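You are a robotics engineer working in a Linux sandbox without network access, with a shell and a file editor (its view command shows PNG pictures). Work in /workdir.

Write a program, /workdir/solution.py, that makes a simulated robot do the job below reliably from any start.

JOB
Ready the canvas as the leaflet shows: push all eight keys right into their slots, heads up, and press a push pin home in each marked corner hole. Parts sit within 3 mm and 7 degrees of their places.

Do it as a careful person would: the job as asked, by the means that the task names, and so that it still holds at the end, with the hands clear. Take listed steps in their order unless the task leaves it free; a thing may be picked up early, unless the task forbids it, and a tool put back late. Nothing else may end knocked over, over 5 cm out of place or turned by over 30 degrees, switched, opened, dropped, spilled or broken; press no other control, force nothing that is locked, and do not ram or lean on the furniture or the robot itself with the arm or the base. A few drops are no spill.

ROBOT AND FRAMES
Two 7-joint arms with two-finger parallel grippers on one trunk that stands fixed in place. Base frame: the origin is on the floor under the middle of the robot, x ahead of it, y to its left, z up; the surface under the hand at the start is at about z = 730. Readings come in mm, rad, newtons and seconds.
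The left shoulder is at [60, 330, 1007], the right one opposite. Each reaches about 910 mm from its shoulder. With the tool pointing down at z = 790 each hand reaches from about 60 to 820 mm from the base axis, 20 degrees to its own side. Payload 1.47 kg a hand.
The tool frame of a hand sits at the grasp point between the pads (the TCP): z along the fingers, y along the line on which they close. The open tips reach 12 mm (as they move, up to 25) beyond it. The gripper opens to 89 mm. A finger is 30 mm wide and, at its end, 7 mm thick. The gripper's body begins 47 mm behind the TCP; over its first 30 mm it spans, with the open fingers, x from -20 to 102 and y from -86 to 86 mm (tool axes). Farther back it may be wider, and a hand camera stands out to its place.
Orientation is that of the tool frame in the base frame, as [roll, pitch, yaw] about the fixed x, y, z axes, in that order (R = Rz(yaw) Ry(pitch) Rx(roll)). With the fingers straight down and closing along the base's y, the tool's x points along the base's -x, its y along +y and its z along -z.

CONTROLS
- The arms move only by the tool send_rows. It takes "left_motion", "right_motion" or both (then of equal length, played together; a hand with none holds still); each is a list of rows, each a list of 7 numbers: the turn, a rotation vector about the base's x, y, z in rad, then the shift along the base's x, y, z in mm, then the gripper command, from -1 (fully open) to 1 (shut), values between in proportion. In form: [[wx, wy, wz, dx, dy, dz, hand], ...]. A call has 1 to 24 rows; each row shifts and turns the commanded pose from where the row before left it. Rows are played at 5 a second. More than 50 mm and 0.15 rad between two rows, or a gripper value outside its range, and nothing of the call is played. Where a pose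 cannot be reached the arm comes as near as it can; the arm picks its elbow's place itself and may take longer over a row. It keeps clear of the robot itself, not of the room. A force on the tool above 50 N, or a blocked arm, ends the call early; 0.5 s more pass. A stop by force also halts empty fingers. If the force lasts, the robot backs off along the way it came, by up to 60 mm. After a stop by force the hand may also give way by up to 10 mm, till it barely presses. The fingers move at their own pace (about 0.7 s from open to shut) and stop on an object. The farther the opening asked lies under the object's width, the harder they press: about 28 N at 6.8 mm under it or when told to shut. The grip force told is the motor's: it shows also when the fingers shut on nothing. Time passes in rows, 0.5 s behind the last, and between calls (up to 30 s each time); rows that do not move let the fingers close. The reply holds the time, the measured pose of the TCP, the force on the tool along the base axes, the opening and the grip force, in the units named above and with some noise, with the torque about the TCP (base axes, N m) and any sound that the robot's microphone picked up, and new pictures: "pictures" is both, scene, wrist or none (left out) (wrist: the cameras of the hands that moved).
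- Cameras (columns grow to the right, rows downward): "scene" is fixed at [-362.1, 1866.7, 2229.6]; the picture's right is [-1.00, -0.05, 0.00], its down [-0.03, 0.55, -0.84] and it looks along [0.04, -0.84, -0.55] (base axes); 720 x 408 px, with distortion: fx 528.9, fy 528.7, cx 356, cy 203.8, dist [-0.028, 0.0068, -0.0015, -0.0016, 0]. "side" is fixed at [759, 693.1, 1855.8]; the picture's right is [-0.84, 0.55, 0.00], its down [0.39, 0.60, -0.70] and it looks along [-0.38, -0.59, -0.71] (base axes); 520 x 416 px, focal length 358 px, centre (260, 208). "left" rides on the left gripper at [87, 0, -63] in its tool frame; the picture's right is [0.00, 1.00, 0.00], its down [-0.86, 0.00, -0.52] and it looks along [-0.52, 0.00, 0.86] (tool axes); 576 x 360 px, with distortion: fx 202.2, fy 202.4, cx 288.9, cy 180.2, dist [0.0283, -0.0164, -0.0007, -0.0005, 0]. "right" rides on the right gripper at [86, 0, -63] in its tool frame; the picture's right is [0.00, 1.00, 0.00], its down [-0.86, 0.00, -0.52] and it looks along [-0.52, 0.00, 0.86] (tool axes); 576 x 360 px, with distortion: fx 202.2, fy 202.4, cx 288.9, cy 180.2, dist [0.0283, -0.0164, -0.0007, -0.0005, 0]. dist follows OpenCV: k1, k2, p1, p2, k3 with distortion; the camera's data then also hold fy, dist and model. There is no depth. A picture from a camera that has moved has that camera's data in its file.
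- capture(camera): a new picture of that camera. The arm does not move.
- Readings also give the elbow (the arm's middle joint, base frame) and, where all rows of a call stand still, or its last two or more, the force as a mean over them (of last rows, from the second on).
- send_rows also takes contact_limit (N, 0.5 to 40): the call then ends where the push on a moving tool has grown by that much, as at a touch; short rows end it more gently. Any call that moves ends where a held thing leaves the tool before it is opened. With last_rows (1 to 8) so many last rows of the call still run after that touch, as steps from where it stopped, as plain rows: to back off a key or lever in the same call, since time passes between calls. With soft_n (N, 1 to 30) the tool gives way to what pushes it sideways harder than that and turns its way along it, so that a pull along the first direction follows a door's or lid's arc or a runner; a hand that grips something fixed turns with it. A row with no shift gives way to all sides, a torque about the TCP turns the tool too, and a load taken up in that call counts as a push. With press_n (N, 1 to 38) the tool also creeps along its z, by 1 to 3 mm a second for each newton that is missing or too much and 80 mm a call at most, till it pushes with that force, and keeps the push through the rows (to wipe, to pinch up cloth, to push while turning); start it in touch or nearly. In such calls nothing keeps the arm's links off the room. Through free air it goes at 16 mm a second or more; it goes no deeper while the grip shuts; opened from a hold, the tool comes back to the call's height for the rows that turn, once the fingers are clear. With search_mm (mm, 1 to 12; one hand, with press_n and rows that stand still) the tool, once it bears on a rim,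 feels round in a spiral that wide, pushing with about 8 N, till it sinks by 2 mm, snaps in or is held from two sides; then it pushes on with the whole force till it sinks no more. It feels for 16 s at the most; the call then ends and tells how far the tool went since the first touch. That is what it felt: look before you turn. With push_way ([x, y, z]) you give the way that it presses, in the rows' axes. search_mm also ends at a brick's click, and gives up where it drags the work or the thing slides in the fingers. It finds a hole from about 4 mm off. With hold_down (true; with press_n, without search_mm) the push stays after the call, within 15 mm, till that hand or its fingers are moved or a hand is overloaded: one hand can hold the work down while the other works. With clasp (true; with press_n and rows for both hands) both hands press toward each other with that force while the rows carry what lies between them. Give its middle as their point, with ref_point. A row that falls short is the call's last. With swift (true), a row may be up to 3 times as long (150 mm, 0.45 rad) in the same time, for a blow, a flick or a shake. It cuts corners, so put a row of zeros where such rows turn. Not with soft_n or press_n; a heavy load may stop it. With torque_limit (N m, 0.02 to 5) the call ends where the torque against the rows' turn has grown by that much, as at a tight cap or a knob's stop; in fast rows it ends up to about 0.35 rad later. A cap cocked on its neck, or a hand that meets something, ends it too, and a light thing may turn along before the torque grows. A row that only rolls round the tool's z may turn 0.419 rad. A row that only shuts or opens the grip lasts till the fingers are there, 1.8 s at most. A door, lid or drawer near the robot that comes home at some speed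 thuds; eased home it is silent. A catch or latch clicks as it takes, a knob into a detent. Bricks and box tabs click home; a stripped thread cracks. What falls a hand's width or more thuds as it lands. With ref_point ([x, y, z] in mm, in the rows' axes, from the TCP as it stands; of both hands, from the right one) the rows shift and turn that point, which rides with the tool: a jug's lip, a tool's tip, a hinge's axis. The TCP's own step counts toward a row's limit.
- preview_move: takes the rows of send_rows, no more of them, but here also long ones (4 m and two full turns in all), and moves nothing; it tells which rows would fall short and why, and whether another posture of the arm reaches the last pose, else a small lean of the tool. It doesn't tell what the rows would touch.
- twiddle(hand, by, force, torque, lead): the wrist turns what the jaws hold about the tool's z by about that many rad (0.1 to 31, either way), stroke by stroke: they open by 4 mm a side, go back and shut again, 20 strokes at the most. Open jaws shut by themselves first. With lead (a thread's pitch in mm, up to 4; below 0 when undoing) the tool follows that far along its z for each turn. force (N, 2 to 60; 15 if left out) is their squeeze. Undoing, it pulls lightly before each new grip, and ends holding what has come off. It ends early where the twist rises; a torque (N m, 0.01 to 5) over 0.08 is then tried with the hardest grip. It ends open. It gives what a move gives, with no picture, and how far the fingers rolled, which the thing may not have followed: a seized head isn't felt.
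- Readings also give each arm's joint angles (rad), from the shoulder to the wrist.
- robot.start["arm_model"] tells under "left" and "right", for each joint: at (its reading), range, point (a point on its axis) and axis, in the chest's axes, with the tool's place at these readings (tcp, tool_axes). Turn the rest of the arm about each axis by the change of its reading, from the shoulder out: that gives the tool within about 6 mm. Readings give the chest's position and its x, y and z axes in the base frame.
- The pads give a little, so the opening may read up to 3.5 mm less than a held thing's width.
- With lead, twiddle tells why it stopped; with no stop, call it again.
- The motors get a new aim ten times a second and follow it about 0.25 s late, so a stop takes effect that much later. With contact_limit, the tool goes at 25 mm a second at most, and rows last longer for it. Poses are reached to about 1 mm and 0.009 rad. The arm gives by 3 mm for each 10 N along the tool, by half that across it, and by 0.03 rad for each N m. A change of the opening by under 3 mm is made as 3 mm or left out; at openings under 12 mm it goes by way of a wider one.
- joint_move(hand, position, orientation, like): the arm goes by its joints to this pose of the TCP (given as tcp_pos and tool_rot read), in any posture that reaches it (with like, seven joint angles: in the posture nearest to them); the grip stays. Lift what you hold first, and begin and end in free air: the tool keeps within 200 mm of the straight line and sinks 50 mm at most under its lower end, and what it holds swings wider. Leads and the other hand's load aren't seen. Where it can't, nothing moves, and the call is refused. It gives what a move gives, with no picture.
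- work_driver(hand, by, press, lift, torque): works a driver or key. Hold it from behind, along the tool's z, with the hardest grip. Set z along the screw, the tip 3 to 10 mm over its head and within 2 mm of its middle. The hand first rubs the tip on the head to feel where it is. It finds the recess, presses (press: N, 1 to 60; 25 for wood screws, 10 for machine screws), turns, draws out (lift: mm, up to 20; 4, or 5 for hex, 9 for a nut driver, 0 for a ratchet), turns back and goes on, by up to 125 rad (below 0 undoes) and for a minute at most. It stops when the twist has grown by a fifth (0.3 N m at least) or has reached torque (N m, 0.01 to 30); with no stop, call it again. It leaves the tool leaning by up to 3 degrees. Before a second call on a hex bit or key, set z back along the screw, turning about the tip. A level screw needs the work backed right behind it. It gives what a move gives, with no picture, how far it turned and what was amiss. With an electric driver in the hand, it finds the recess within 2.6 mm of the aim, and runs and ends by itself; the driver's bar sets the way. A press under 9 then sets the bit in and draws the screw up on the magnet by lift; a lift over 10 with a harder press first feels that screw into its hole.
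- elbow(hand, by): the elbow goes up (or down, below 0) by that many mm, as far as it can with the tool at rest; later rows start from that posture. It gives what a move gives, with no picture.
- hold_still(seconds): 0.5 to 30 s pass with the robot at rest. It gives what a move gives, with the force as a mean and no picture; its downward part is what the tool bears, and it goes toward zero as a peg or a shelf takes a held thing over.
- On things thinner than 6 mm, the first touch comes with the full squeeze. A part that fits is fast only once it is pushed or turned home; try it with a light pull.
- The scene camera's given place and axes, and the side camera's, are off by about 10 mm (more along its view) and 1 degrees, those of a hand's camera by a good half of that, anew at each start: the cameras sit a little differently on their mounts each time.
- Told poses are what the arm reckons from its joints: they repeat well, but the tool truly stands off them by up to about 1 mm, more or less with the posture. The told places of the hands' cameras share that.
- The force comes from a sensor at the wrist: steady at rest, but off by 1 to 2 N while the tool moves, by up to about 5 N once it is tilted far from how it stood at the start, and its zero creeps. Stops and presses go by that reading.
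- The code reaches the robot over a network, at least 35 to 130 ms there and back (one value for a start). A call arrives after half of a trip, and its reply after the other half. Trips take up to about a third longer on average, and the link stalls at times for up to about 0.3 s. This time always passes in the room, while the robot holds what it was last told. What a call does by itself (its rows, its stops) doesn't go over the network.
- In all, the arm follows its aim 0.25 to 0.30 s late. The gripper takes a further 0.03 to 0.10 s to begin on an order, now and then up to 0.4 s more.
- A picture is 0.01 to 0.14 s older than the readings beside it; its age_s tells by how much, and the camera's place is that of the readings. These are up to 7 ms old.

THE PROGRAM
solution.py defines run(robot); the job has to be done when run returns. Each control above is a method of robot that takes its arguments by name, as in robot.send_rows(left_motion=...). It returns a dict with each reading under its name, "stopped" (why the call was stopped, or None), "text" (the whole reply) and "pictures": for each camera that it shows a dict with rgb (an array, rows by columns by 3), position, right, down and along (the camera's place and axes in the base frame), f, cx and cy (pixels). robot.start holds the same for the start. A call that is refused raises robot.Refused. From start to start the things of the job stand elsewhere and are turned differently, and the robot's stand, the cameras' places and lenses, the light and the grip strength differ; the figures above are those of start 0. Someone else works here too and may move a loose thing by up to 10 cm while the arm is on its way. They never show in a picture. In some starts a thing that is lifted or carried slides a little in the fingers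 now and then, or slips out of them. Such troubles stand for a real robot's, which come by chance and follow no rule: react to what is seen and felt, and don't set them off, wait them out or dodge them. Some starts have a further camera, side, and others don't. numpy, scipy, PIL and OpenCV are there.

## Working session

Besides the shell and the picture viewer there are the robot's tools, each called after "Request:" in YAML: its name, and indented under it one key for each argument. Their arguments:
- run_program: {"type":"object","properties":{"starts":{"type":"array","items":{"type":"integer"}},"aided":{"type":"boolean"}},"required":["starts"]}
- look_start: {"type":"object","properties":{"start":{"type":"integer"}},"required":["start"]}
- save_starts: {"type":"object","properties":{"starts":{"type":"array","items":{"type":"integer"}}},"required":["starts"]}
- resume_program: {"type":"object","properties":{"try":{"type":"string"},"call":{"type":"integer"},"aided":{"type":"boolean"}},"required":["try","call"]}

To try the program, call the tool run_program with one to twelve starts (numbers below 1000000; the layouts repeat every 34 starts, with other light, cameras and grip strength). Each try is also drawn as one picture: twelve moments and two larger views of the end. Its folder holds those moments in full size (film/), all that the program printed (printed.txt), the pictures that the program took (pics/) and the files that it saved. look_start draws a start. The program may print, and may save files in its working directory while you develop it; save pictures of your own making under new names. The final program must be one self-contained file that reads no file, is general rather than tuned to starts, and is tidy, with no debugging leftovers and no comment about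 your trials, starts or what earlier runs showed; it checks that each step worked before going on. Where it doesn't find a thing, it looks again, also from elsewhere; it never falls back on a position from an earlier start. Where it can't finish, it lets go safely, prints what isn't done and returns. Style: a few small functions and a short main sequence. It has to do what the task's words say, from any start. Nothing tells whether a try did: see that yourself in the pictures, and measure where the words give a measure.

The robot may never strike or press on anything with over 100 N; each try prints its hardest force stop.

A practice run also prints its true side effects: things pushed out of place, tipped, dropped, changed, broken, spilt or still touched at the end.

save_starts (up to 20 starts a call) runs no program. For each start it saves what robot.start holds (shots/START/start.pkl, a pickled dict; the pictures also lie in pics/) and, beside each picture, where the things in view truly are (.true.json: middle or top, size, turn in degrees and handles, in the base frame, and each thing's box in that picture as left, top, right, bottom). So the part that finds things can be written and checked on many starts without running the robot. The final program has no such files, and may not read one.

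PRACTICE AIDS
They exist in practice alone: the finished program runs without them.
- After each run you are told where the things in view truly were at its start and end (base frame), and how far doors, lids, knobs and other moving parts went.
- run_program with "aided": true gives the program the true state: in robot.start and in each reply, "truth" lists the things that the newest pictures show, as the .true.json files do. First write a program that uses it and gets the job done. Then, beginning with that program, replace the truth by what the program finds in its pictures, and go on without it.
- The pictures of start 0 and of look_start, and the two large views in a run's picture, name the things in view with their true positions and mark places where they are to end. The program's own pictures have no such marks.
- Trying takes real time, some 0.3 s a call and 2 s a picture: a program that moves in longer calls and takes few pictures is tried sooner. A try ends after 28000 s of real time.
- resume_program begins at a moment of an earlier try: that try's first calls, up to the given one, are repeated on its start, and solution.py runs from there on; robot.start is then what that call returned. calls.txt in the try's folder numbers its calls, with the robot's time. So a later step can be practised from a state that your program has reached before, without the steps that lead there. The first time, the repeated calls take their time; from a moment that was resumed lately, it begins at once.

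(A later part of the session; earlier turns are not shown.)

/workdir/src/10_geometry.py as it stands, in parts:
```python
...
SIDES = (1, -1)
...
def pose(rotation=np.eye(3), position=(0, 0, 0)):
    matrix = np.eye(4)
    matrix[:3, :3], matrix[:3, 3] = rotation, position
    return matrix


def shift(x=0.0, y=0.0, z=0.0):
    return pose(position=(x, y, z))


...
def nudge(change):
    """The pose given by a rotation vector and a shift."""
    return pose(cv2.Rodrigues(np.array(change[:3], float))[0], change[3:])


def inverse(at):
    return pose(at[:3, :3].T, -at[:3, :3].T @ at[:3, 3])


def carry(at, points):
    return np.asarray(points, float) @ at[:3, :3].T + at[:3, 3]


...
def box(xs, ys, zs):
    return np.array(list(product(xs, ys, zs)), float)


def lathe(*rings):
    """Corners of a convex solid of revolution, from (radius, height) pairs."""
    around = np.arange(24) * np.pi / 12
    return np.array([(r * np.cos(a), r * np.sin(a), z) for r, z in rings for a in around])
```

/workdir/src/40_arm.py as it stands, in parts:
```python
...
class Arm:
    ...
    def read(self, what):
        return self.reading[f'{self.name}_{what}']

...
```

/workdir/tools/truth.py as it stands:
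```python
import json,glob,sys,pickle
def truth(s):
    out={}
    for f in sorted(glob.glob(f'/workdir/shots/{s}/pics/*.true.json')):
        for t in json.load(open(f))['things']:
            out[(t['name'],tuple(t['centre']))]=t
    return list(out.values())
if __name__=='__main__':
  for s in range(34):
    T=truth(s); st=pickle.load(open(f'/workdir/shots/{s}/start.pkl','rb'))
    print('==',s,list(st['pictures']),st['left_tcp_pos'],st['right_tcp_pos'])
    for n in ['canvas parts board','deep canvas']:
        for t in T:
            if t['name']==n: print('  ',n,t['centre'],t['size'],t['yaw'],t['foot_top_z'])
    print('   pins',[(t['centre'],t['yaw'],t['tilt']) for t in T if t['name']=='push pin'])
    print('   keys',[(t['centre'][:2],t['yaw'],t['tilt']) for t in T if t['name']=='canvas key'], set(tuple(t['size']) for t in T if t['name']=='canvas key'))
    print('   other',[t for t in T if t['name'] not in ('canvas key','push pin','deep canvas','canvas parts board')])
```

View /workdir/view/a.png

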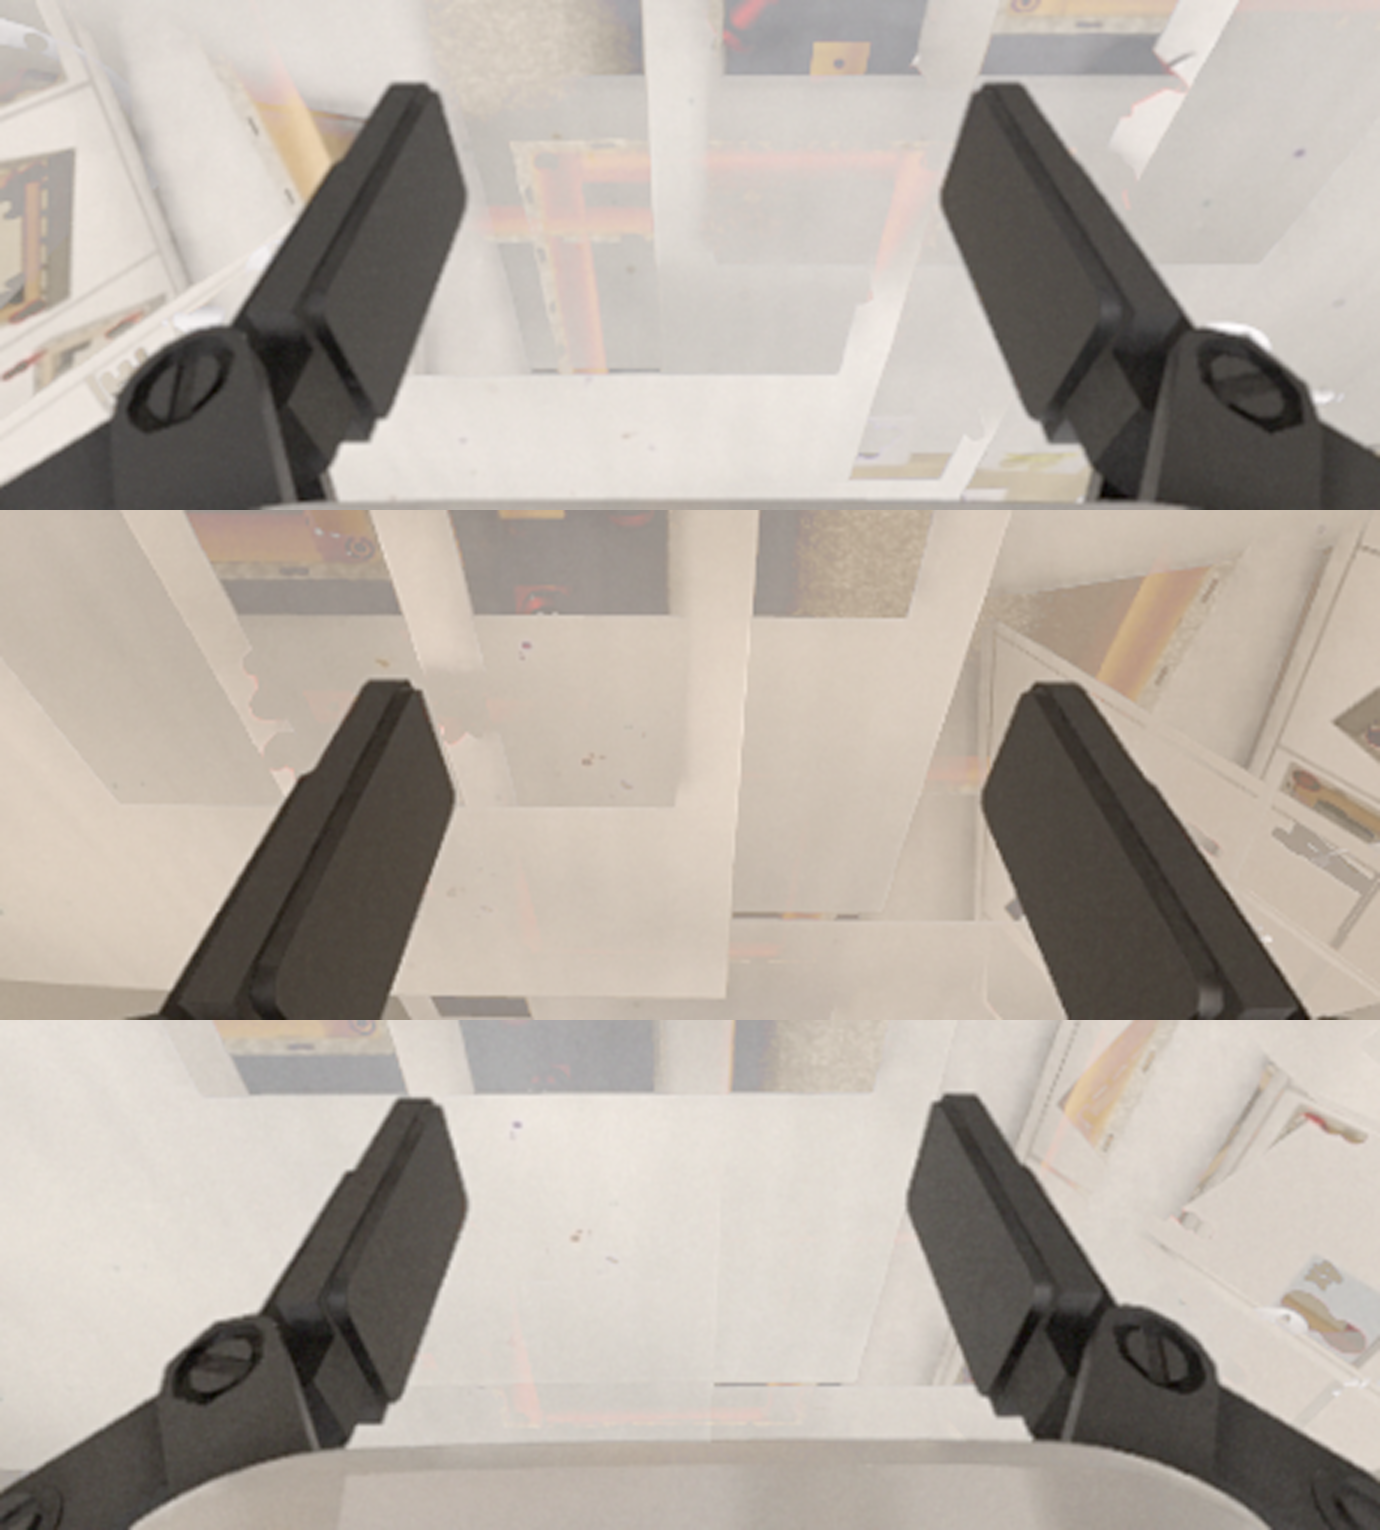

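```bash
cd /workdir; python3 - <<'E'
import pickle,glob,numpy as np
exec(open('src/10_geometry.py').read())
np.set_printoptions(suppress=True,precision=3,linewidth=160)
R=[];M=set()
for f in glob.glob('shots/*/start.pkl')+glob.glob('runs/010*/start.pkl'):
    st=pickle.load(open(f,'rb'))
    for h in ('left','right'):
        p=st['pictures'][h]; M.add((p.get('model'),p['rgb'].shape,tuple(sorted(p))))
        T=pose(Rotation.from_euler('xyz',st[h+'_tool_rot']).as_matrix(),st[h+'_tcp_pos']); m=inverse(T)@pose(np.array([p['right'],p['down'],p['along']]).T,p['position'])
        R.append([p['f'],p['fy'],p['cx'],p['cy'],*p['dist'],*m[:3,3],*m[:3,2],st[h+'_width']])
R=np.array(R); print(M); print(R.min(0)); print(R.max(0)); print(R.mean(0)); print(R.std(0))
print(st['chest position'],st['chest axes'])
E
```

```text
{('radial', (360, 576, 3), ('age_s', 'along', 'cx', 'cy', 'dist', 'down', 'f', 'fy', 'model', 'position', 'rgb', 'right'))}
[202.2   202.4   288.9   180.2     0.028  -0.016  -0.001  -0.001   0.     84.978  -0.561 -63.601  -0.519  -0.003   0.855  88.7  ]
[202.2   202.4   288.9   180.2     0.028  -0.016  -0.001  -0.001   0.     88.701   0.686 -61.2    -0.515   0.004   0.857  89.   ]
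[202.2   202.4   288.9   180.2     0.028  -0.016  -0.001  -0.001   0.     86.248   0.019 -62.79   -0.517  -0.      0.856  88.811]
[0.    0.    0.    0.    0.    0.    0.    0.    0.    0.466 0.307 0.487 0.001 0.001 0.001 0.073]
[0.0, -0.1, 1006.9] [[1.0, -0.0004, 0.0], [0.0004, 1.0, 0.0], [0.0, 0.0, 1.0]]
```

```bash
cd /workdir; cat > src/20_models.py <<'E'


# ---------------------------------------------------------------- shapes

# The canvas frame has its origin in the middle of the stretcher's top, y along the long bars.
# A key's is under the middle of its head, x along the blade; a pin's under its flange.
Shape = namedtuple('Shape', 'pieces layer')
BOARD_TOP, TABLE_TOP = -36, -47
WIDE_OPEN = 89

CANVAS = Shape([box((71.5 * s, 92.4 * s), (-118, 118), [0]) for s in SIDES]
               + [box((-92.4, 92.4), (97 * s, 118 * s), [0]) for s in SIDES], 'wood')
KEY = Shape([np.vstack([box((-4, 44.4), (-8, 8), (0, 4)), box([59], (-6, 6), (0, 4)),
                        box([62], (-4, 4), (1.3, 2.7))]),
             box((-4, 4), (-8, 8), (0, 14.2))], 'dark')
PIN = Shape([lathe((11, 0), (11, 2.2), (7.8, 5.3)), lathe((6.4, 2.2), (5.8, 25.7)),
             lathe((5.8, 23.3), (8.9, 25.7), (8.9, 28.1))], 'red')


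def finger_length(width):
    """How far the fingertips reach beyond the TCP at an opening."""
    return np.sqrt(55 ** 2 - (width / 2 - 8.5) ** 2) - 30


def fingers(width):
    """Pad, plate and rib of both fingers, in the tool frame."""
    pieces = [box((-15, 15), (0, 3), (-1.2, -33)), box((-15.5, 15.5), (1.7, 6.8), (0, -34)),
              box((-8, 8), (1.7, 13.5), (-9, -38))]
    return Shape([(piece + (0, width / 2, finger_length(width))) * (1, s, 1)
                  for piece in pieces for s in SIDES], 'dark')
E
cat > src/30_vision.py <<'E'


# ---------------------------------------------------------------- pictures

def told_camera(picture):
    return pose(np.transpose([picture['right'], picture['down'], picture['along']]),
                picture['position'])


class View:
    """A hand camera's picture, freed of distortion, and the hand's state as it was taken."""

    def __init__(self, picture, arm):
        self.arm, self.tool, self.width = arm, arm.at, arm.read('width')
        self.lens = np.array([[picture['f'], 0, picture['cx']],
                              [0, picture.get('fy', picture['f']), picture['cy']], [0, 0, 1]])
        self.size = picture['rgb'].shape[1::-1]
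        maps = cv2.initUndistortRectifyMap(self.lens, np.array(picture.get('dist', [0.] * 5)),
                                           None, self.lens, self.size, cv2.CV_32FC2)
        rgb = cv2.remap(picture['rgb'], *maps, cv2.INTER_CUBIC, borderMode=cv2.BORDER_REPLICATE)
        self.rgb = rgb
        rgb = cv2.GaussianBlur(np.float32(rgb), (0, 0), 0.6)
        rgb /= rgb.mean(axis=(0, 1))
        self.layers = {'dark': -rgb.mean(axis=2), 'wood': rgb @ np.float32([0.8, 0, -0.6]),
                       'red': rgb @ np.float32([0.4, -0.72, 0.32])}

    @property
    def camera(self):
        return self.tool @ self.arm.mount

    def project(self, points):
        """The pixels of points given in the camera's frame."""
        return points @ self.lens[:2].T / np.maximum(points[..., 2:], 1)

    def shows(self, pixels):
        """Which pixels are in the picture and clear of the hand."""
        free = np.zeros(self.size[::-1], np.uint8)
        free[4:-4, 4:-4] = 1
        tip, gap = finger_length(self.width), self.width / 2
        for s in SIDES:
            for piece in (box((-17, 17), (gap - 1, gap + 9), (tip + 1.5, tip - 40)),
                          box((-10, 10), (gap, gap + 16), (tip - 7, tip - 40)),
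                          np.vstack([box((-20, 20), (gap - 3, gap + 24), [tip - 31]),
                                     box((-20, 20), (gap / 2 - 2, gap + 50), [tip - 65])])):
                corners = self.project(carry(inverse(self.arm.mount), piece * (1, s, 1)))
                cv2.fillConvexPoly(free, cv2.convexHull(np.int32(corners.round())), 0)
        return sample(free, pixels, cv2.INTER_NEAREST) > 0


def sample(image, pixels, interpolation=cv2.INTER_LINEAR):
    grid = np.float32(pixels).reshape(len(pixels), -1, 2)
    return cv2.remap(image, grid, None, interpolation).reshape(pixels.shape[:-1])


def outline(shape, view, in_camera):
    """Points of a shape that lie on its silhouette, their pixels and the outward normals."""
    hulls, samples = [], []
    for piece in shape.pieces:
        corners = view.project(carry(in_camera, piece))
        order = cv2.convexHull(np.float32(corners), returnPoints=False)[:, 0]
        order = np.r_[order, order[0]]
        sides = np.diff(corners[order], axis=0)
        lengths = np.hypot(*sides.T) + 1e-9
        normals = sides[:, ::-1] * (1, -1) / lengths[:, None]
        hulls.append((normals, (normals * corners[order[:-1]]).sum(axis=1)))
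        run = np.r_[0, np.minimum(lengths, 400).cumsum()]
        spots = np.interp(np.arange(1, run[-1], 2), run, np.arange(len(run)))
        side, share = spots.astype(int), spots[:, None] % 1
        samples.append(np.c_[piece[order[side]] * (1 - share) + piece[order[side + 1]] * share,
                             normals[side]])
    points, normals = np.hsplit(np.vstack(samples), [3])
    pixels = view.project(carry(in_camera, points))
    outer = np.all([((pixels + 1.2 * normals) @ facing.T - reach).max(axis=1) > 0.6
                    for facing, reach in hulls], axis=0)
    return points[outer], pixels[outer], normals[outer]


def find_edges(image, pixels, normals, span):
    """How far along each normal the image falls off most steeply, and how steeply."""
    steps = np.arange(-span - 2, span + 2.1, 0.5)
    profiles = sample(image, pixels[:, None] + steps[:, None] * normals[:, None], cv2.INTER_CUBIC)
    fall = -2 * gaussian_filter1d(profiles, 0.8, order=1)
    best = (fall * np.exp(-0.5 * (steps / span) ** 2) * (abs(steps) <= span)).argmax(axis=1)
    peak = fall[np.arange(len(best)), best]
    mass = np.maximum(fall - peak[:, None] / 2, 1e-9) * (abs(steps - steps[best, None]) <= 2)
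    return mass @ steps / mass.sum(axis=1), peak
E
cat > tools/vt.py <<'E'
import pickle,glob,sys,time,os
sys.path.insert(0,'/workdir/tools')
from truth import truth
for f in sorted(glob.glob('/workdir/src/[1-3]*.py')): exec(open(f).read())
np.set_printoptions(suppress=True,linewidth=190,precision=2)
class FakeArm:
    def __init__(s,start,name):
        s.name=name; s.reading=start
        T=pose(Rotation.from_euler('xyz',start[name+'_tool_rot']).as_matrix(),start[name+'_tcp_pos']); s.at=T
        s.told_mount=s.mount=inverse(T)@told_camera(start['pictures'][name])
    def read(s,w): return s.reading[f'{s.name}_{w}']
    def view(s,f):
        d=pickle.load(open(f,'rb')); s.reading=d['r']; s.at=told_camera(d['pic'])@inverse(s.told_mount); v=View(d['pic'],s); v.file=f; return v
STARTS=[34,36,37,40,43,47,52,55,56,61,63,64]
def load(s):
    d=f'/workdir/runs/010_start{s}/'; st=pickle.load(open(d+'start.pkl','rb')); arms=[FakeArm(st,n) for n in ('right','left')]
    first=[View(st['pictures'][a.name],a) for a in arms]
    V=[[a.view(d+f'{a.name[0]}{k}.pkl') for k in range(4)] for a in arms]
    C=shift(*[t['centre'] for t in truth(s%34) if t['name']=='deep canvas'][0])@shift(z=18)
    return arms,first,V,C
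def draw(items,out='a',scale=2,size=None,cols=2):
    ims=[]
    for v,shapes in items:
        P=[outline(sh,v,inverse(v.camera)@at)[1] for sh,at in shapes]
        if size: c=np.vstack(P).mean(0); M=np.array([[scale,0,size[0]/2-scale*c[0]],[0,scale,size[1]/2-scale*c[1]]]); S=size
        else: M=np.array([[scale,0,0],[0,scale,0.]]); S=(int(576*scale),int(360*scale))
        im=cv2.warpAffine(v.rgb,M,S,flags=cv2.INTER_CUBIC); im=(255*(im/255)**.8).astype(np.uint8)
        for p in P:
            for q,ok in zip(p,v.shows(p)): cv2.circle(im,tuple(np.clip(M@np.r_[q,1],-1e4,1e4).round().astype(int)),1,(0,255,0) if ok else (0,160,255),-1)
        ims.append(im[...,::-1])
    ims+=[ims[0]*0]*(-len(ims)%cols); cv2.imwrite(f'/workdir/view/{out}.png',np.vstack([np.hstack(ims[i:i+cols]) for i in range(0,len(ims),cols)]))
E
```

```text
(no output)
```

```bash
cd /workdir; python3 - <<'E'
s=open('src/30_vision.py').read()
s=s.replace('''    def shows(self, pixels):
        """Which pixels are in the picture and clear of the hand."""
''','''    def shows(self, points):
        """Which points, given in the camera's frame, are in the picture and clear of the hand."""
''').replace("return sample(free, pixels, cv2.INTER_NEAREST) > 0\n",'''return sample(free, self.project(points), cv2.INTER_NEAREST) > 0


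class FingerView(View):
    """The brightest of one hand's pictures, in which only the fingers stay dark."""

    def __init__(self, views):
        vars(self).update(vars(views[0]))
        self.layers = {'dark': np.min([view.layers['dark'] for view in views], axis=0)}

    def shows(self, points):
        return carry(self.arm.mount, points)[:, 2] > finger_length(self.width) - 24
''')
s+='''

def match(shape, view, in_camera, span, solids):
    """The visible outline's points and normals, the edges found for them, and weights."""
    points, pixels, normals = outline(shape, view, in_camera)
    local = carry(in_camera, points)
    sight = local[:, None] * (1 - np.arange(4, 80, 4)[:, None]
                              / np.linalg.norm(local, axis=1)[:, None, None])
    seen = view.shows(local) & (clearance(carry(view.camera, sight), solids) > 0)
    offsets, peaks = find_edges(view.layers[shape.layer], pixels, normals, span)
    found = pixels + offsets[:, None] * normals
    return points[seen], normals[seen], found[seen], np.clip(peaks[seen] / 0.04 - 0.5, 0, 1)


def adjust(sightings, spread, spans, solids=()):
    """The change, of about the given spread, that lays outlines on the pictures' edges.

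    sightings(change) lists (shape, view, the shape's pose in the camera). Also returns
    the share of the outlines that then lies on edges.
    """
    def misfit(change):
        return np.concatenate([
            ((view.project(carry(in_camera, points)) - found) * normals).sum(axis=1)
            for (_, view, in_camera), (points, normals, found, _)
            in zip(sightings(change * spread), matches)])

    change, unit = np.zeros(len(spread)), np.eye(len(spread))
    for span in spans:
        matches = [match(*sighting, span, solids) for sighting in sightings(change * spread)]
        weights = np.concatenate([each[3] for each in matches])
        errors, step = misfit(change), 0 * change
        slopes = np.transpose([(misfit(change + 0.01 * axis) - errors) * 100 for axis in unit])
        for softness in (1, 0.5, 0.3, 0.3):
            pull = slopes.T * weights / (1 + ((errors + slopes @ step) / (softness * span)) ** 2)
            step = -np.linalg.solve(pull @ slopes + unit, pull @ errors + change)
        change += step
    adjust.last = errors + slopes @ step, weights
    return change * spread, weights @ (abs(errors + slopes @ step) < 1) / max(len(weights), 30)


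def spread_of(degrees, mm):
    return np.r_[np.radians(degrees) * np.ones(3), np.ones(3) * mm]


def fit(shape, at, views, about, spread, spans=(5, 3, 2, 2), solids=()):
    """Refine a shape's pose by turning and shifting it in the frame `about`."""
    def moved(change):
        return about @ nudge(change) @ inverse(about) @ at

    change, score = adjust(lambda change: [(shape, view, inverse(view.camera) @ moved(change))
                                           for view in views], spread, spans, solids)
    return moved(change), score


def calibrate(arm, views, canvas=None):
    """Find how a camera truly sits on its hand, from the fingers and the canvas."""
    still = FingerView(views)

    def sightings(change):
        seen_from = inverse(arm.mount @ nudge(change[:6]))
        return [(fingers(still.width), still, seen_from)] + [
            (CANVAS, view, seen_from @ inverse(view.tool) @ canvas @ nudge(change[6:]))
            for view in views if canvas is not None]

    spread = np.r_[spread_of(0.1 if canvas is None else 1, 10), spread_of((0.05, 0.05, 2), 5)]
    change, score = adjust(sightings, spread, (40, 30, 15, 8, 4, 2) if canvas is None
                           else (8, 6, 4, 3, 2, 2))
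    arm.mount = arm.mount @ nudge(change[:6])
    return change, score
'''
open('src/30_vision.py','w').write(s)
s=open('src/10_geometry.py').read()
s+='''

def solid(corners, at=np.eye(4)):
    """The box round some corners, as its pose and half sizes."""
    low, high = corners.min(axis=0), corners.max(axis=0)
    return at @ shift(*(low + high) / 2), (high - low) / 2


def clearance(clouds, solids):
    """For each cloud of points, how far it stays from the solids; below 0 it cuts one."""
    points = np.float32(clouds).reshape(-1, 3).T
    gaps = np.full(points.shape[1], np.inf, np.float32)
    for at, half in solids:
        to_box = np.float32(inverse(at))
        beyond = abs(to_box[:3, :3] @ points + to_box[:3, 3:]) - np.float32(half)[:, None]
        np.minimum(gaps, beyond.max(axis=0), out=gaps)
    return gaps.reshape(clouds.shape[:-1]).min(axis=-1)
'''
open('src/10_geometry.py','w').write(s)
s=open('tools/vt.py').read()
s=s.replace("P=[outline(sh,v,inverse(v.camera)@at)[1] for sh,at in shapes]","O=[(outline(sh,v,inverse(v.camera)@at),inverse(v.camera)@at) for sh,at in shapes]; P=[o[1] for o,_ in O]").replace("for p in P:\n            for q,ok in zip(p,v.shows(p))","for (p3,p,_),T in O:\n            for q,ok in zip(p,v.shows(carry(T,p3)))")
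open('tools/vt.py','w').write(s)
E
cat > tools/t_cal.py <<'E'
exec(open('/workdir/tools/vt.py').read())
D=[]
for s in STARTS:
    arms,first,V,C=load(s)
    for a,vs in zip(arms,V):
        t=time.time(); c0,s0=calibrate(a,vs); m0=a.mount; c,s1=calibrate(a,vs,C); e,w=adjust.last
        d=inverse(a.told_mount)@a.mount
        print(s,a.name[0],'fing %.2f joint %.2f med %.2f'%(s0,s1,np.median(abs(e[w>.5]))),'mount',np.degrees(cv2.Rodrigues(d[:3,:3])[0][:,0]),d[:3,3],'2nd',c[3:6],'canvas',np.degrees(c[6:9]),c[9:],'%.1fs'%(time.time()-t))
        if s in (43,64) and a.name=='left': D+=[(vs[3],[(fingers(vs[0].width),vs[3].tool),(CANVAS,C@nudge(c[6:]))])]
draw(D,cols=1,scale=2.3)
E
python3 tools/t_cal.py
```

```text
34 r fing 0.88 joint 0.95 med 0.16 mount [0.28 0.45 0.07] [ -5.71   1.32 -10.33] 2nd [-0.74  0.11 -0.7 ] canvas [-0.05 -0.03  0.02] [-0.04 -0.65 -0.14] 0.1s
34 l fing 0.85 joint 0.95 med 0.16 mount [0.04 0.04 0.07] [ 3.26  2.63 -1.17] 2nd [ 0.21 -0.34 -0.35] canvas [-0.03 -0.03  0.07] [0.19 0.3  0.17] 0.1s
36 r fing 0.78 joint 0.93 med 0.19 mount [ 0.38 -0.94 -0.19] [-4.04  1.26  3.43] 2nd [ 1.57  0.39 -1.03] canvas [-0.01  0.01 -0.09] [-0.3  -0.06 -0.29] 0.1s
36 l fing 0.88 joint 0.90 med 0.21 mount [ 0.01 -0.03 -0.3 ] [ 1.38 10.5   8.99] 2nd [ 0.17 -0.53 -0.  ] canvas [-0.03  0.04  0.02] [-0.4  -0.24 -0.15] 0.1s
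37 r fing 0.85 joint 0.92 med 0.17 mount [-0.04  0.01 -0.05] [-2.61 -0.87 -1.2 ] 2nd [-0.02 -0.23 -0.1 ] canvas [ 0.01 -0.    0.17] [-0.58  1.35 -1.18] 0.1s
37 l fing 0.81 joint 0.95 med 0.18 mount [-0.43  0.55  0.33] [-1.33  3.63 -9.8 ] 2nd [-0.61 -0.14 -0.29] canvas [-0.04  0.09 -0.04] [ 0.01  0.12 -0.4 ] 0.1s
40 r fing 0.85 joint 0.94 med 0.15 mount [-0.28 -0.23 -0.17] [10.09  4.11  5.19] 2nd [ 0.32 -0.52  0.26] canvas [ 0.01 -0.   -0.07] [ 0.48 -0.77  0.2 ] 0.1s
40 l fing 0.85 joint 0.94 med 0.20 mount [1.16 0.07 0.08] [-1.86 -2.86 -1.09] 2nd [-0.12  1.63 -1.11] canvas [0.04 0.04 0.02] [-0.73 -0.61 -0.3 ] 0.1s
43 r fing 0.76 joint 0.89 med 0.16 mount [ 0.1   0.15 -0.43] [-2.82 -5.73  0.82] 2nd [-0.76  0.62 -0.28] canvas [-0.01  0.01 -0.12] [ 0.57 -0.84 -0.32] 0.1s
43 l fing 0.77 joint 0.91 med 0.16 mount [ 0.23 -0.59 -0.1 ] [-3.6  -5.45  9.97] 2nd [ 1.    0.64 -0.25] canvas [-0.02  0.06  0.15] [ 0.41 -0.2   0.38] 0.1s
47 r fing 0.88 joint 0.92 med 0.18 mount [-0.02 -0.02 -0.12] [-6.4   1.03 -4.65] 2nd [-0.07 -0.05 -0.06] canvas [ 0.05 -0.06 -0.02] [-0.67  0.76  0.25] 0.1s
47 l fing 0.82 joint 0.90 med 0.23 mount [-0.28  0.01 -0.4 ] [-5.66 -1.24  2.21] 2nd [-0.03 -1.21 -0.04] canvas [-0.01 -0.07 -0.03] [ 0.73  0.7  -0.27] 0.1s
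52 r fing 0.79 joint 0.93 med 0.17 mount [-0.1  -0.15  0.27] [-5.23 -7.87  8.9 ] 2nd [ 0.64 -0.29  0.13] canvas [-0.01 -0.04 -0.13] [ 0.69 -0.57 -0.46] 0.1s
52 l fing 0.84 joint 0.90 med 0.17 mount [-0.29 -0.1  -0.46] [-3.25  5.43  5.92] 2nd [-0.15 -0.25 -0.02] canvas [-0.01  0.04  0.01] [ 0.36  0.67 -0.47] 0.1s
55 r fing 0.85 joint 0.92 med 0.18 mount [0.83 0.13 0.35] [-3.53  6.43  7.16] 2nd [-0.17  0.9  -0.75] canvas [ 0.03 -0.04 -0.08] [ 0.27 -0.39 -0.06] 0.1s
55 l fing 0.81 joint 0.91 med 0.16 mount [ 0.06  0.3  -0.22] [ -8.72  -0.72 -15.45] 2nd [-0.58 -0.17 -1.39] canvas [-0.02 -0.03  0.08] [0.35 0.24 0.93] 0.1s
56 r fing 0.84 joint 0.94 med 0.22 mount [-0.11 -0.29  0.44] [ 2.35 -1.96  2.95] 2nd [ 0.85 -0.38 -0.08] canvas [ 0.11 -0.03  0.02] [0.68 0.96 1.34] 0.1s
56 l fing 0.86 joint 0.93 med 0.16 mount [-0.11 -0.62  0.2 ] [-1.46 -0.71 -5.31] 2nd [ 1.64 -0.73 -0.4 ] canvas [-0.04 -0.08  0.1 ] [0.43 0.15 0.73] 0.1s
61 r fing 0.70 joint 0.94 med 0.18 mount [-0.01 -0.03 -0.5 ] [ 0.35  0.78 11.91] 2nd [-0.39  0.13 -0.32] canvas [ 0.02  0.04 -0.11] [ 0.58 -0.31  0.12] 0.1s
61 l fing 0.84 joint 0.96 med 0.17 mount [-0.24  0.31 -0.16] [4.84 1.42 4.23] 2nd [-0.76 -0.49  0.04] canvas [0.04 0.04 0.13] [-0.06  0.46 -0.22] 0.1s
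63 r fing 0.78 joint 0.91 med 0.16 mount [0.17 1.21 0.22] [4.97 1.23 1.93] 2nd [-2.09  0.49 -0.84] canvas [-0.01  0.01  0.03] [ 0.07  0.13 -0.24] 0.1s
63 l fing 0.83 joint 0.91 med 0.18 mount [ 0.25  0.39 -0.33] [ 3.18 -0.62  2.98] 2nd [-0.85  0.06 -0.43] canvas [-0.01  0.    0.09] [0.8  0.54 1.15] 0.1s
64 r fing 0.88 joint 0.95 med 0.19 mount [-0.12 -0.29  0.1 ] [-2.05  4.63 -0.21] 2nd [ 0.63 -0.56 -0.28] canvas [-0.02 -0.02 -0.07] [ 0.28 -0.15 -0.41] 0.1s
64 l fing 0.89 joint 0.93 med 0.20 mount [-0.06  0.4  -0.5 ] [ 3.73  5.41 -1.09] 2nd [-1.03 -0.58 -0.2 ] canvas [-0.01  0.07  0.06] [-0.35  0.85 -0.45] 0.1s
```

View /workdir/view/a.png

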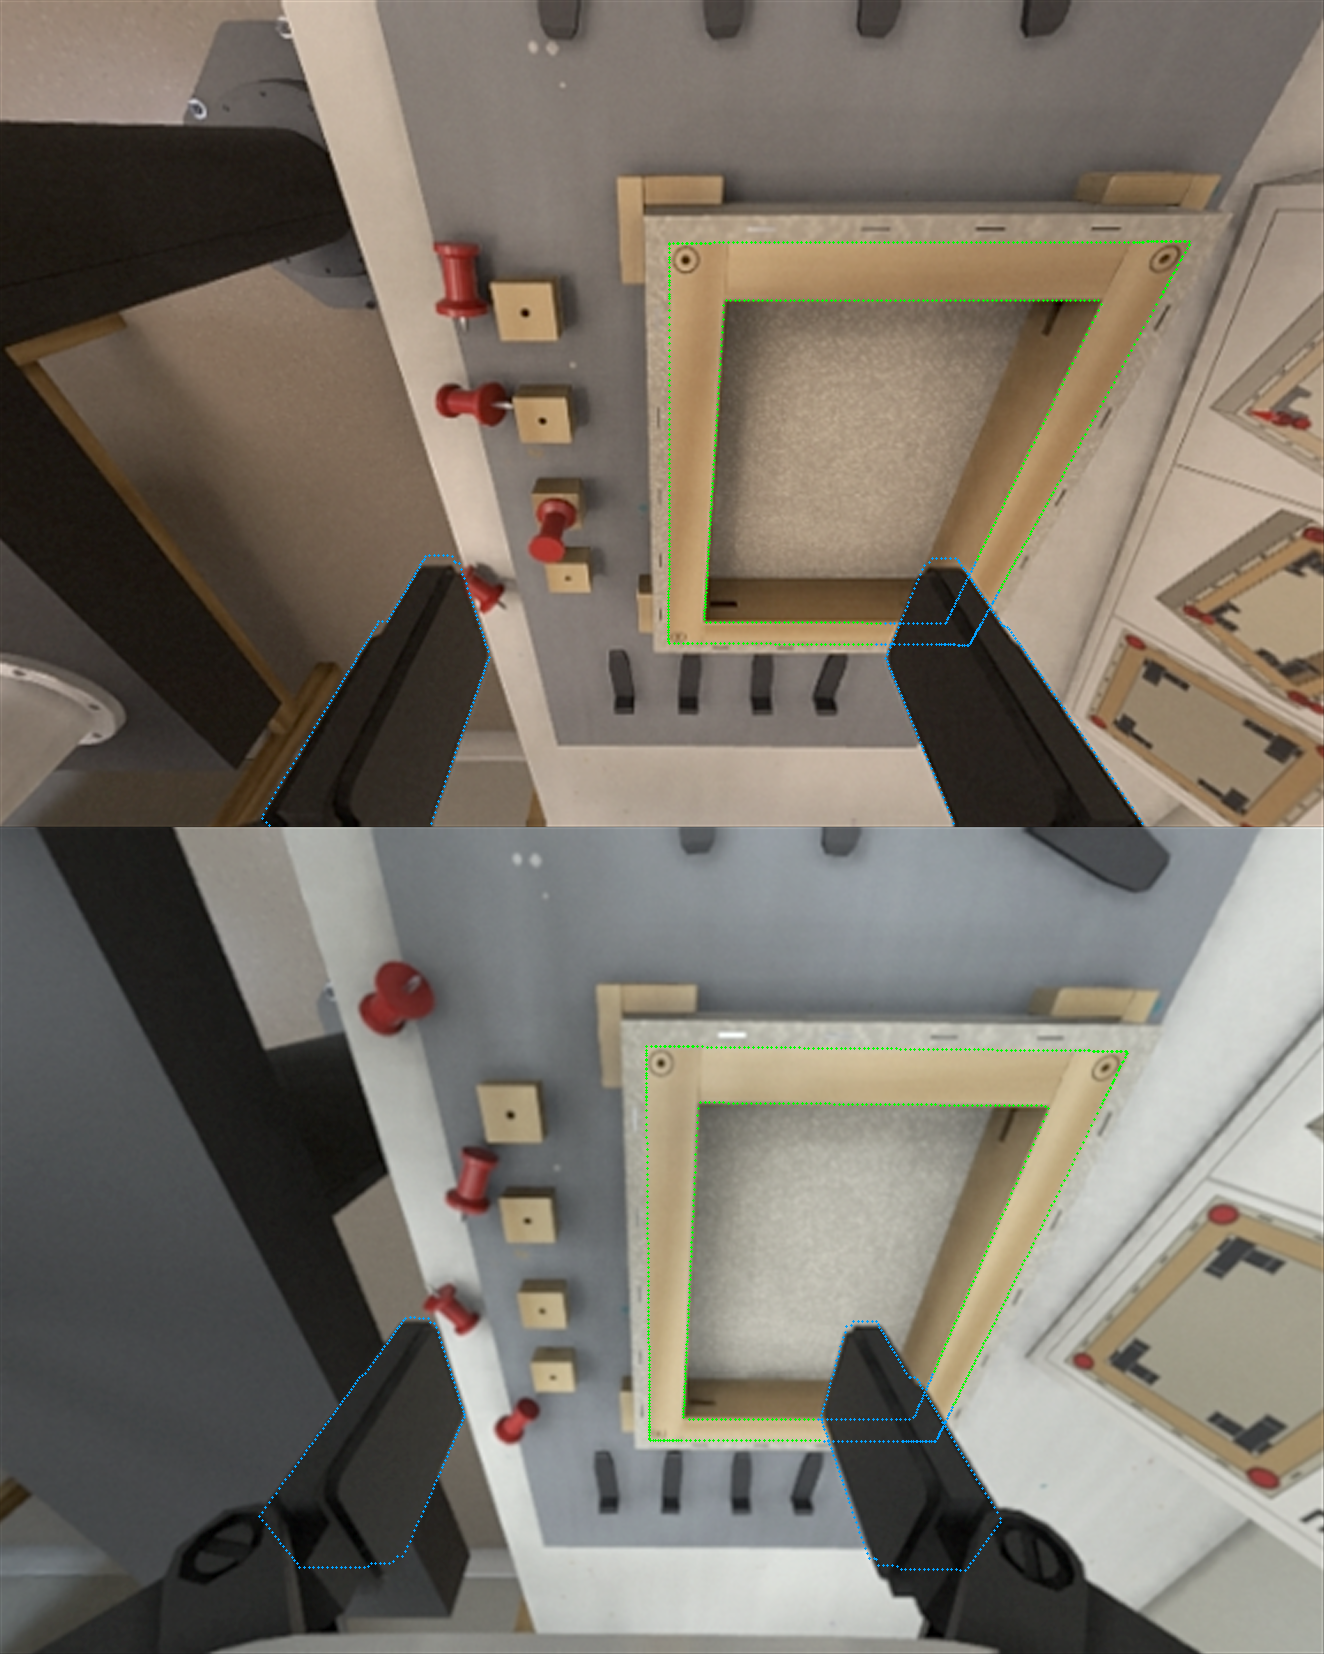

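```bash
cd /workdir; cat > tools/t_fing.py <<'E'
exec(open('/workdir/tools/vt.py').read())
g0=np.array([15,1.2,15.3,.8,6.8,1.7,8,13.5,9,0,0,0,0]); gs=np.array([.5,.7,.5,.7,.5,.3,1,1,1,.3,1,1,1])
def F(g,width):
    pw,pz,W,wz,t,t0,rw,rt,rz,gap,dx,dy,dz=g
    pieces = [box((-pw, pw), (0, 3), (-pz, -33)), box((-W, W), (t0, t), (-wz, -34)), box((-rw, rw), (1.7, rt), (-rz, -38))]
    return Shape([(piece + (0, width / 2+gap, finger_length(width))) * (1, s, 1)+(dx,dy,dz) for piece in pieces for s in SIDES], 'dark')
H=[]
for s in STARTS:
    arms,first,V,C=load(s)
    for a,vs in zip(arms,V):
        calibrate(a,vs); calibrate(a,vs,C)
        c,_=adjust(lambda c:[(CANVAS,v,inverse(v.camera@nudge(c[:6]))@C@nudge(c[6:])) for v in vs],np.r_[spread_of(1,10),spread_of(.02,.1)],(3,2,2)); a.mount=a.mount@nudge(c[:6])
        H.append(FingerView(vs))
g=g0.copy(); T=np.zeros((len(H),3))
for it in range(4):
    obs=[]
    for v,t in zip(H,T):
        S=F(g,v.width); ic=inverse(v.arm.mount)@shift(*t); p,n,f,w=match(S,v,ic,3 if it<2 else 2,())
        # which piece + barycentric: store as fractions in the piece's box
        fr=[];k=[]
        for q in p:
            for j,P in enumerate(S.pieces):
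                lo,hi=P[0],P[-1]; u=(q-lo)/(hi-lo)
                if (abs(u-.5)<.5001).all() and (abs(abs(u-.5)-.5)<1e-4).sum()>=2: fr.append(u);k.append(j);break
        obs.append((np.array(k),np.array(fr),n,f,w))
    def res(z):
        r=[]
        for v,t,(k,u,n,f,w) in zip(H,z[13:].reshape(-1,3),obs):
            P=np.array(F(z[:13],v.width).pieces); p=P[k,0]+u*(P[k,-1]-P[k,0])+t
            r.append(w*((v.project(carry(inverse(v.arm.mount),p))-f)*n).sum(1))
        return np.concatenate(r+[(z[:13]-g0)/gs*.3,z[13:]*.5])
    z=least_squares(res,np.r_[g,T.ravel()],loss='soft_l1',f_scale=.3,max_nfev=8).x; g=z[:13]; T=z[13:].reshape(-1,3); print(g,np.median(abs(res(z))),T.std(0),T.mean(0))
draw([(v,[(F(g,v.width),v.tool@shift(*t))]) for v,t in list(zip(H,T))[8:10]],cols=1,scale=4,size=(1500,500))
E
python3 tools/t_fing.py
```

```text
[14.4   0.86 15.24  1.11  7.33  1.6   8.14 13.66  9.07  0.08 -0.2   0.16 -0.04] 0.1966508682757922 [0.45 0.33 0.28] [-0.01  0.01 -0.  ]
[13.95  0.52 15.96  1.15  7.17  1.05  8.72 13.48  9.72  0.03 -0.42  0.21 -0.47] 0.12652067438222953 [0.46 0.33 0.63] [-0.03  0.01  0.07]
[13.82  0.54 15.9   1.04  7.29  0.93  8.36 13.84 10.14  0.   -0.49  0.21 -0.48] 0.1298297426495827 [0.46 0.33 0.64] [-0.03  0.01  0.08]
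[13.79  0.59 15.87  1.04  7.34  0.92  8.3  13.92 10.48 -0.   -0.51  0.22 -0.43] 0.13071098519084523 [0.46 0.33 0.65] [-0.04  0.    0.08]
```

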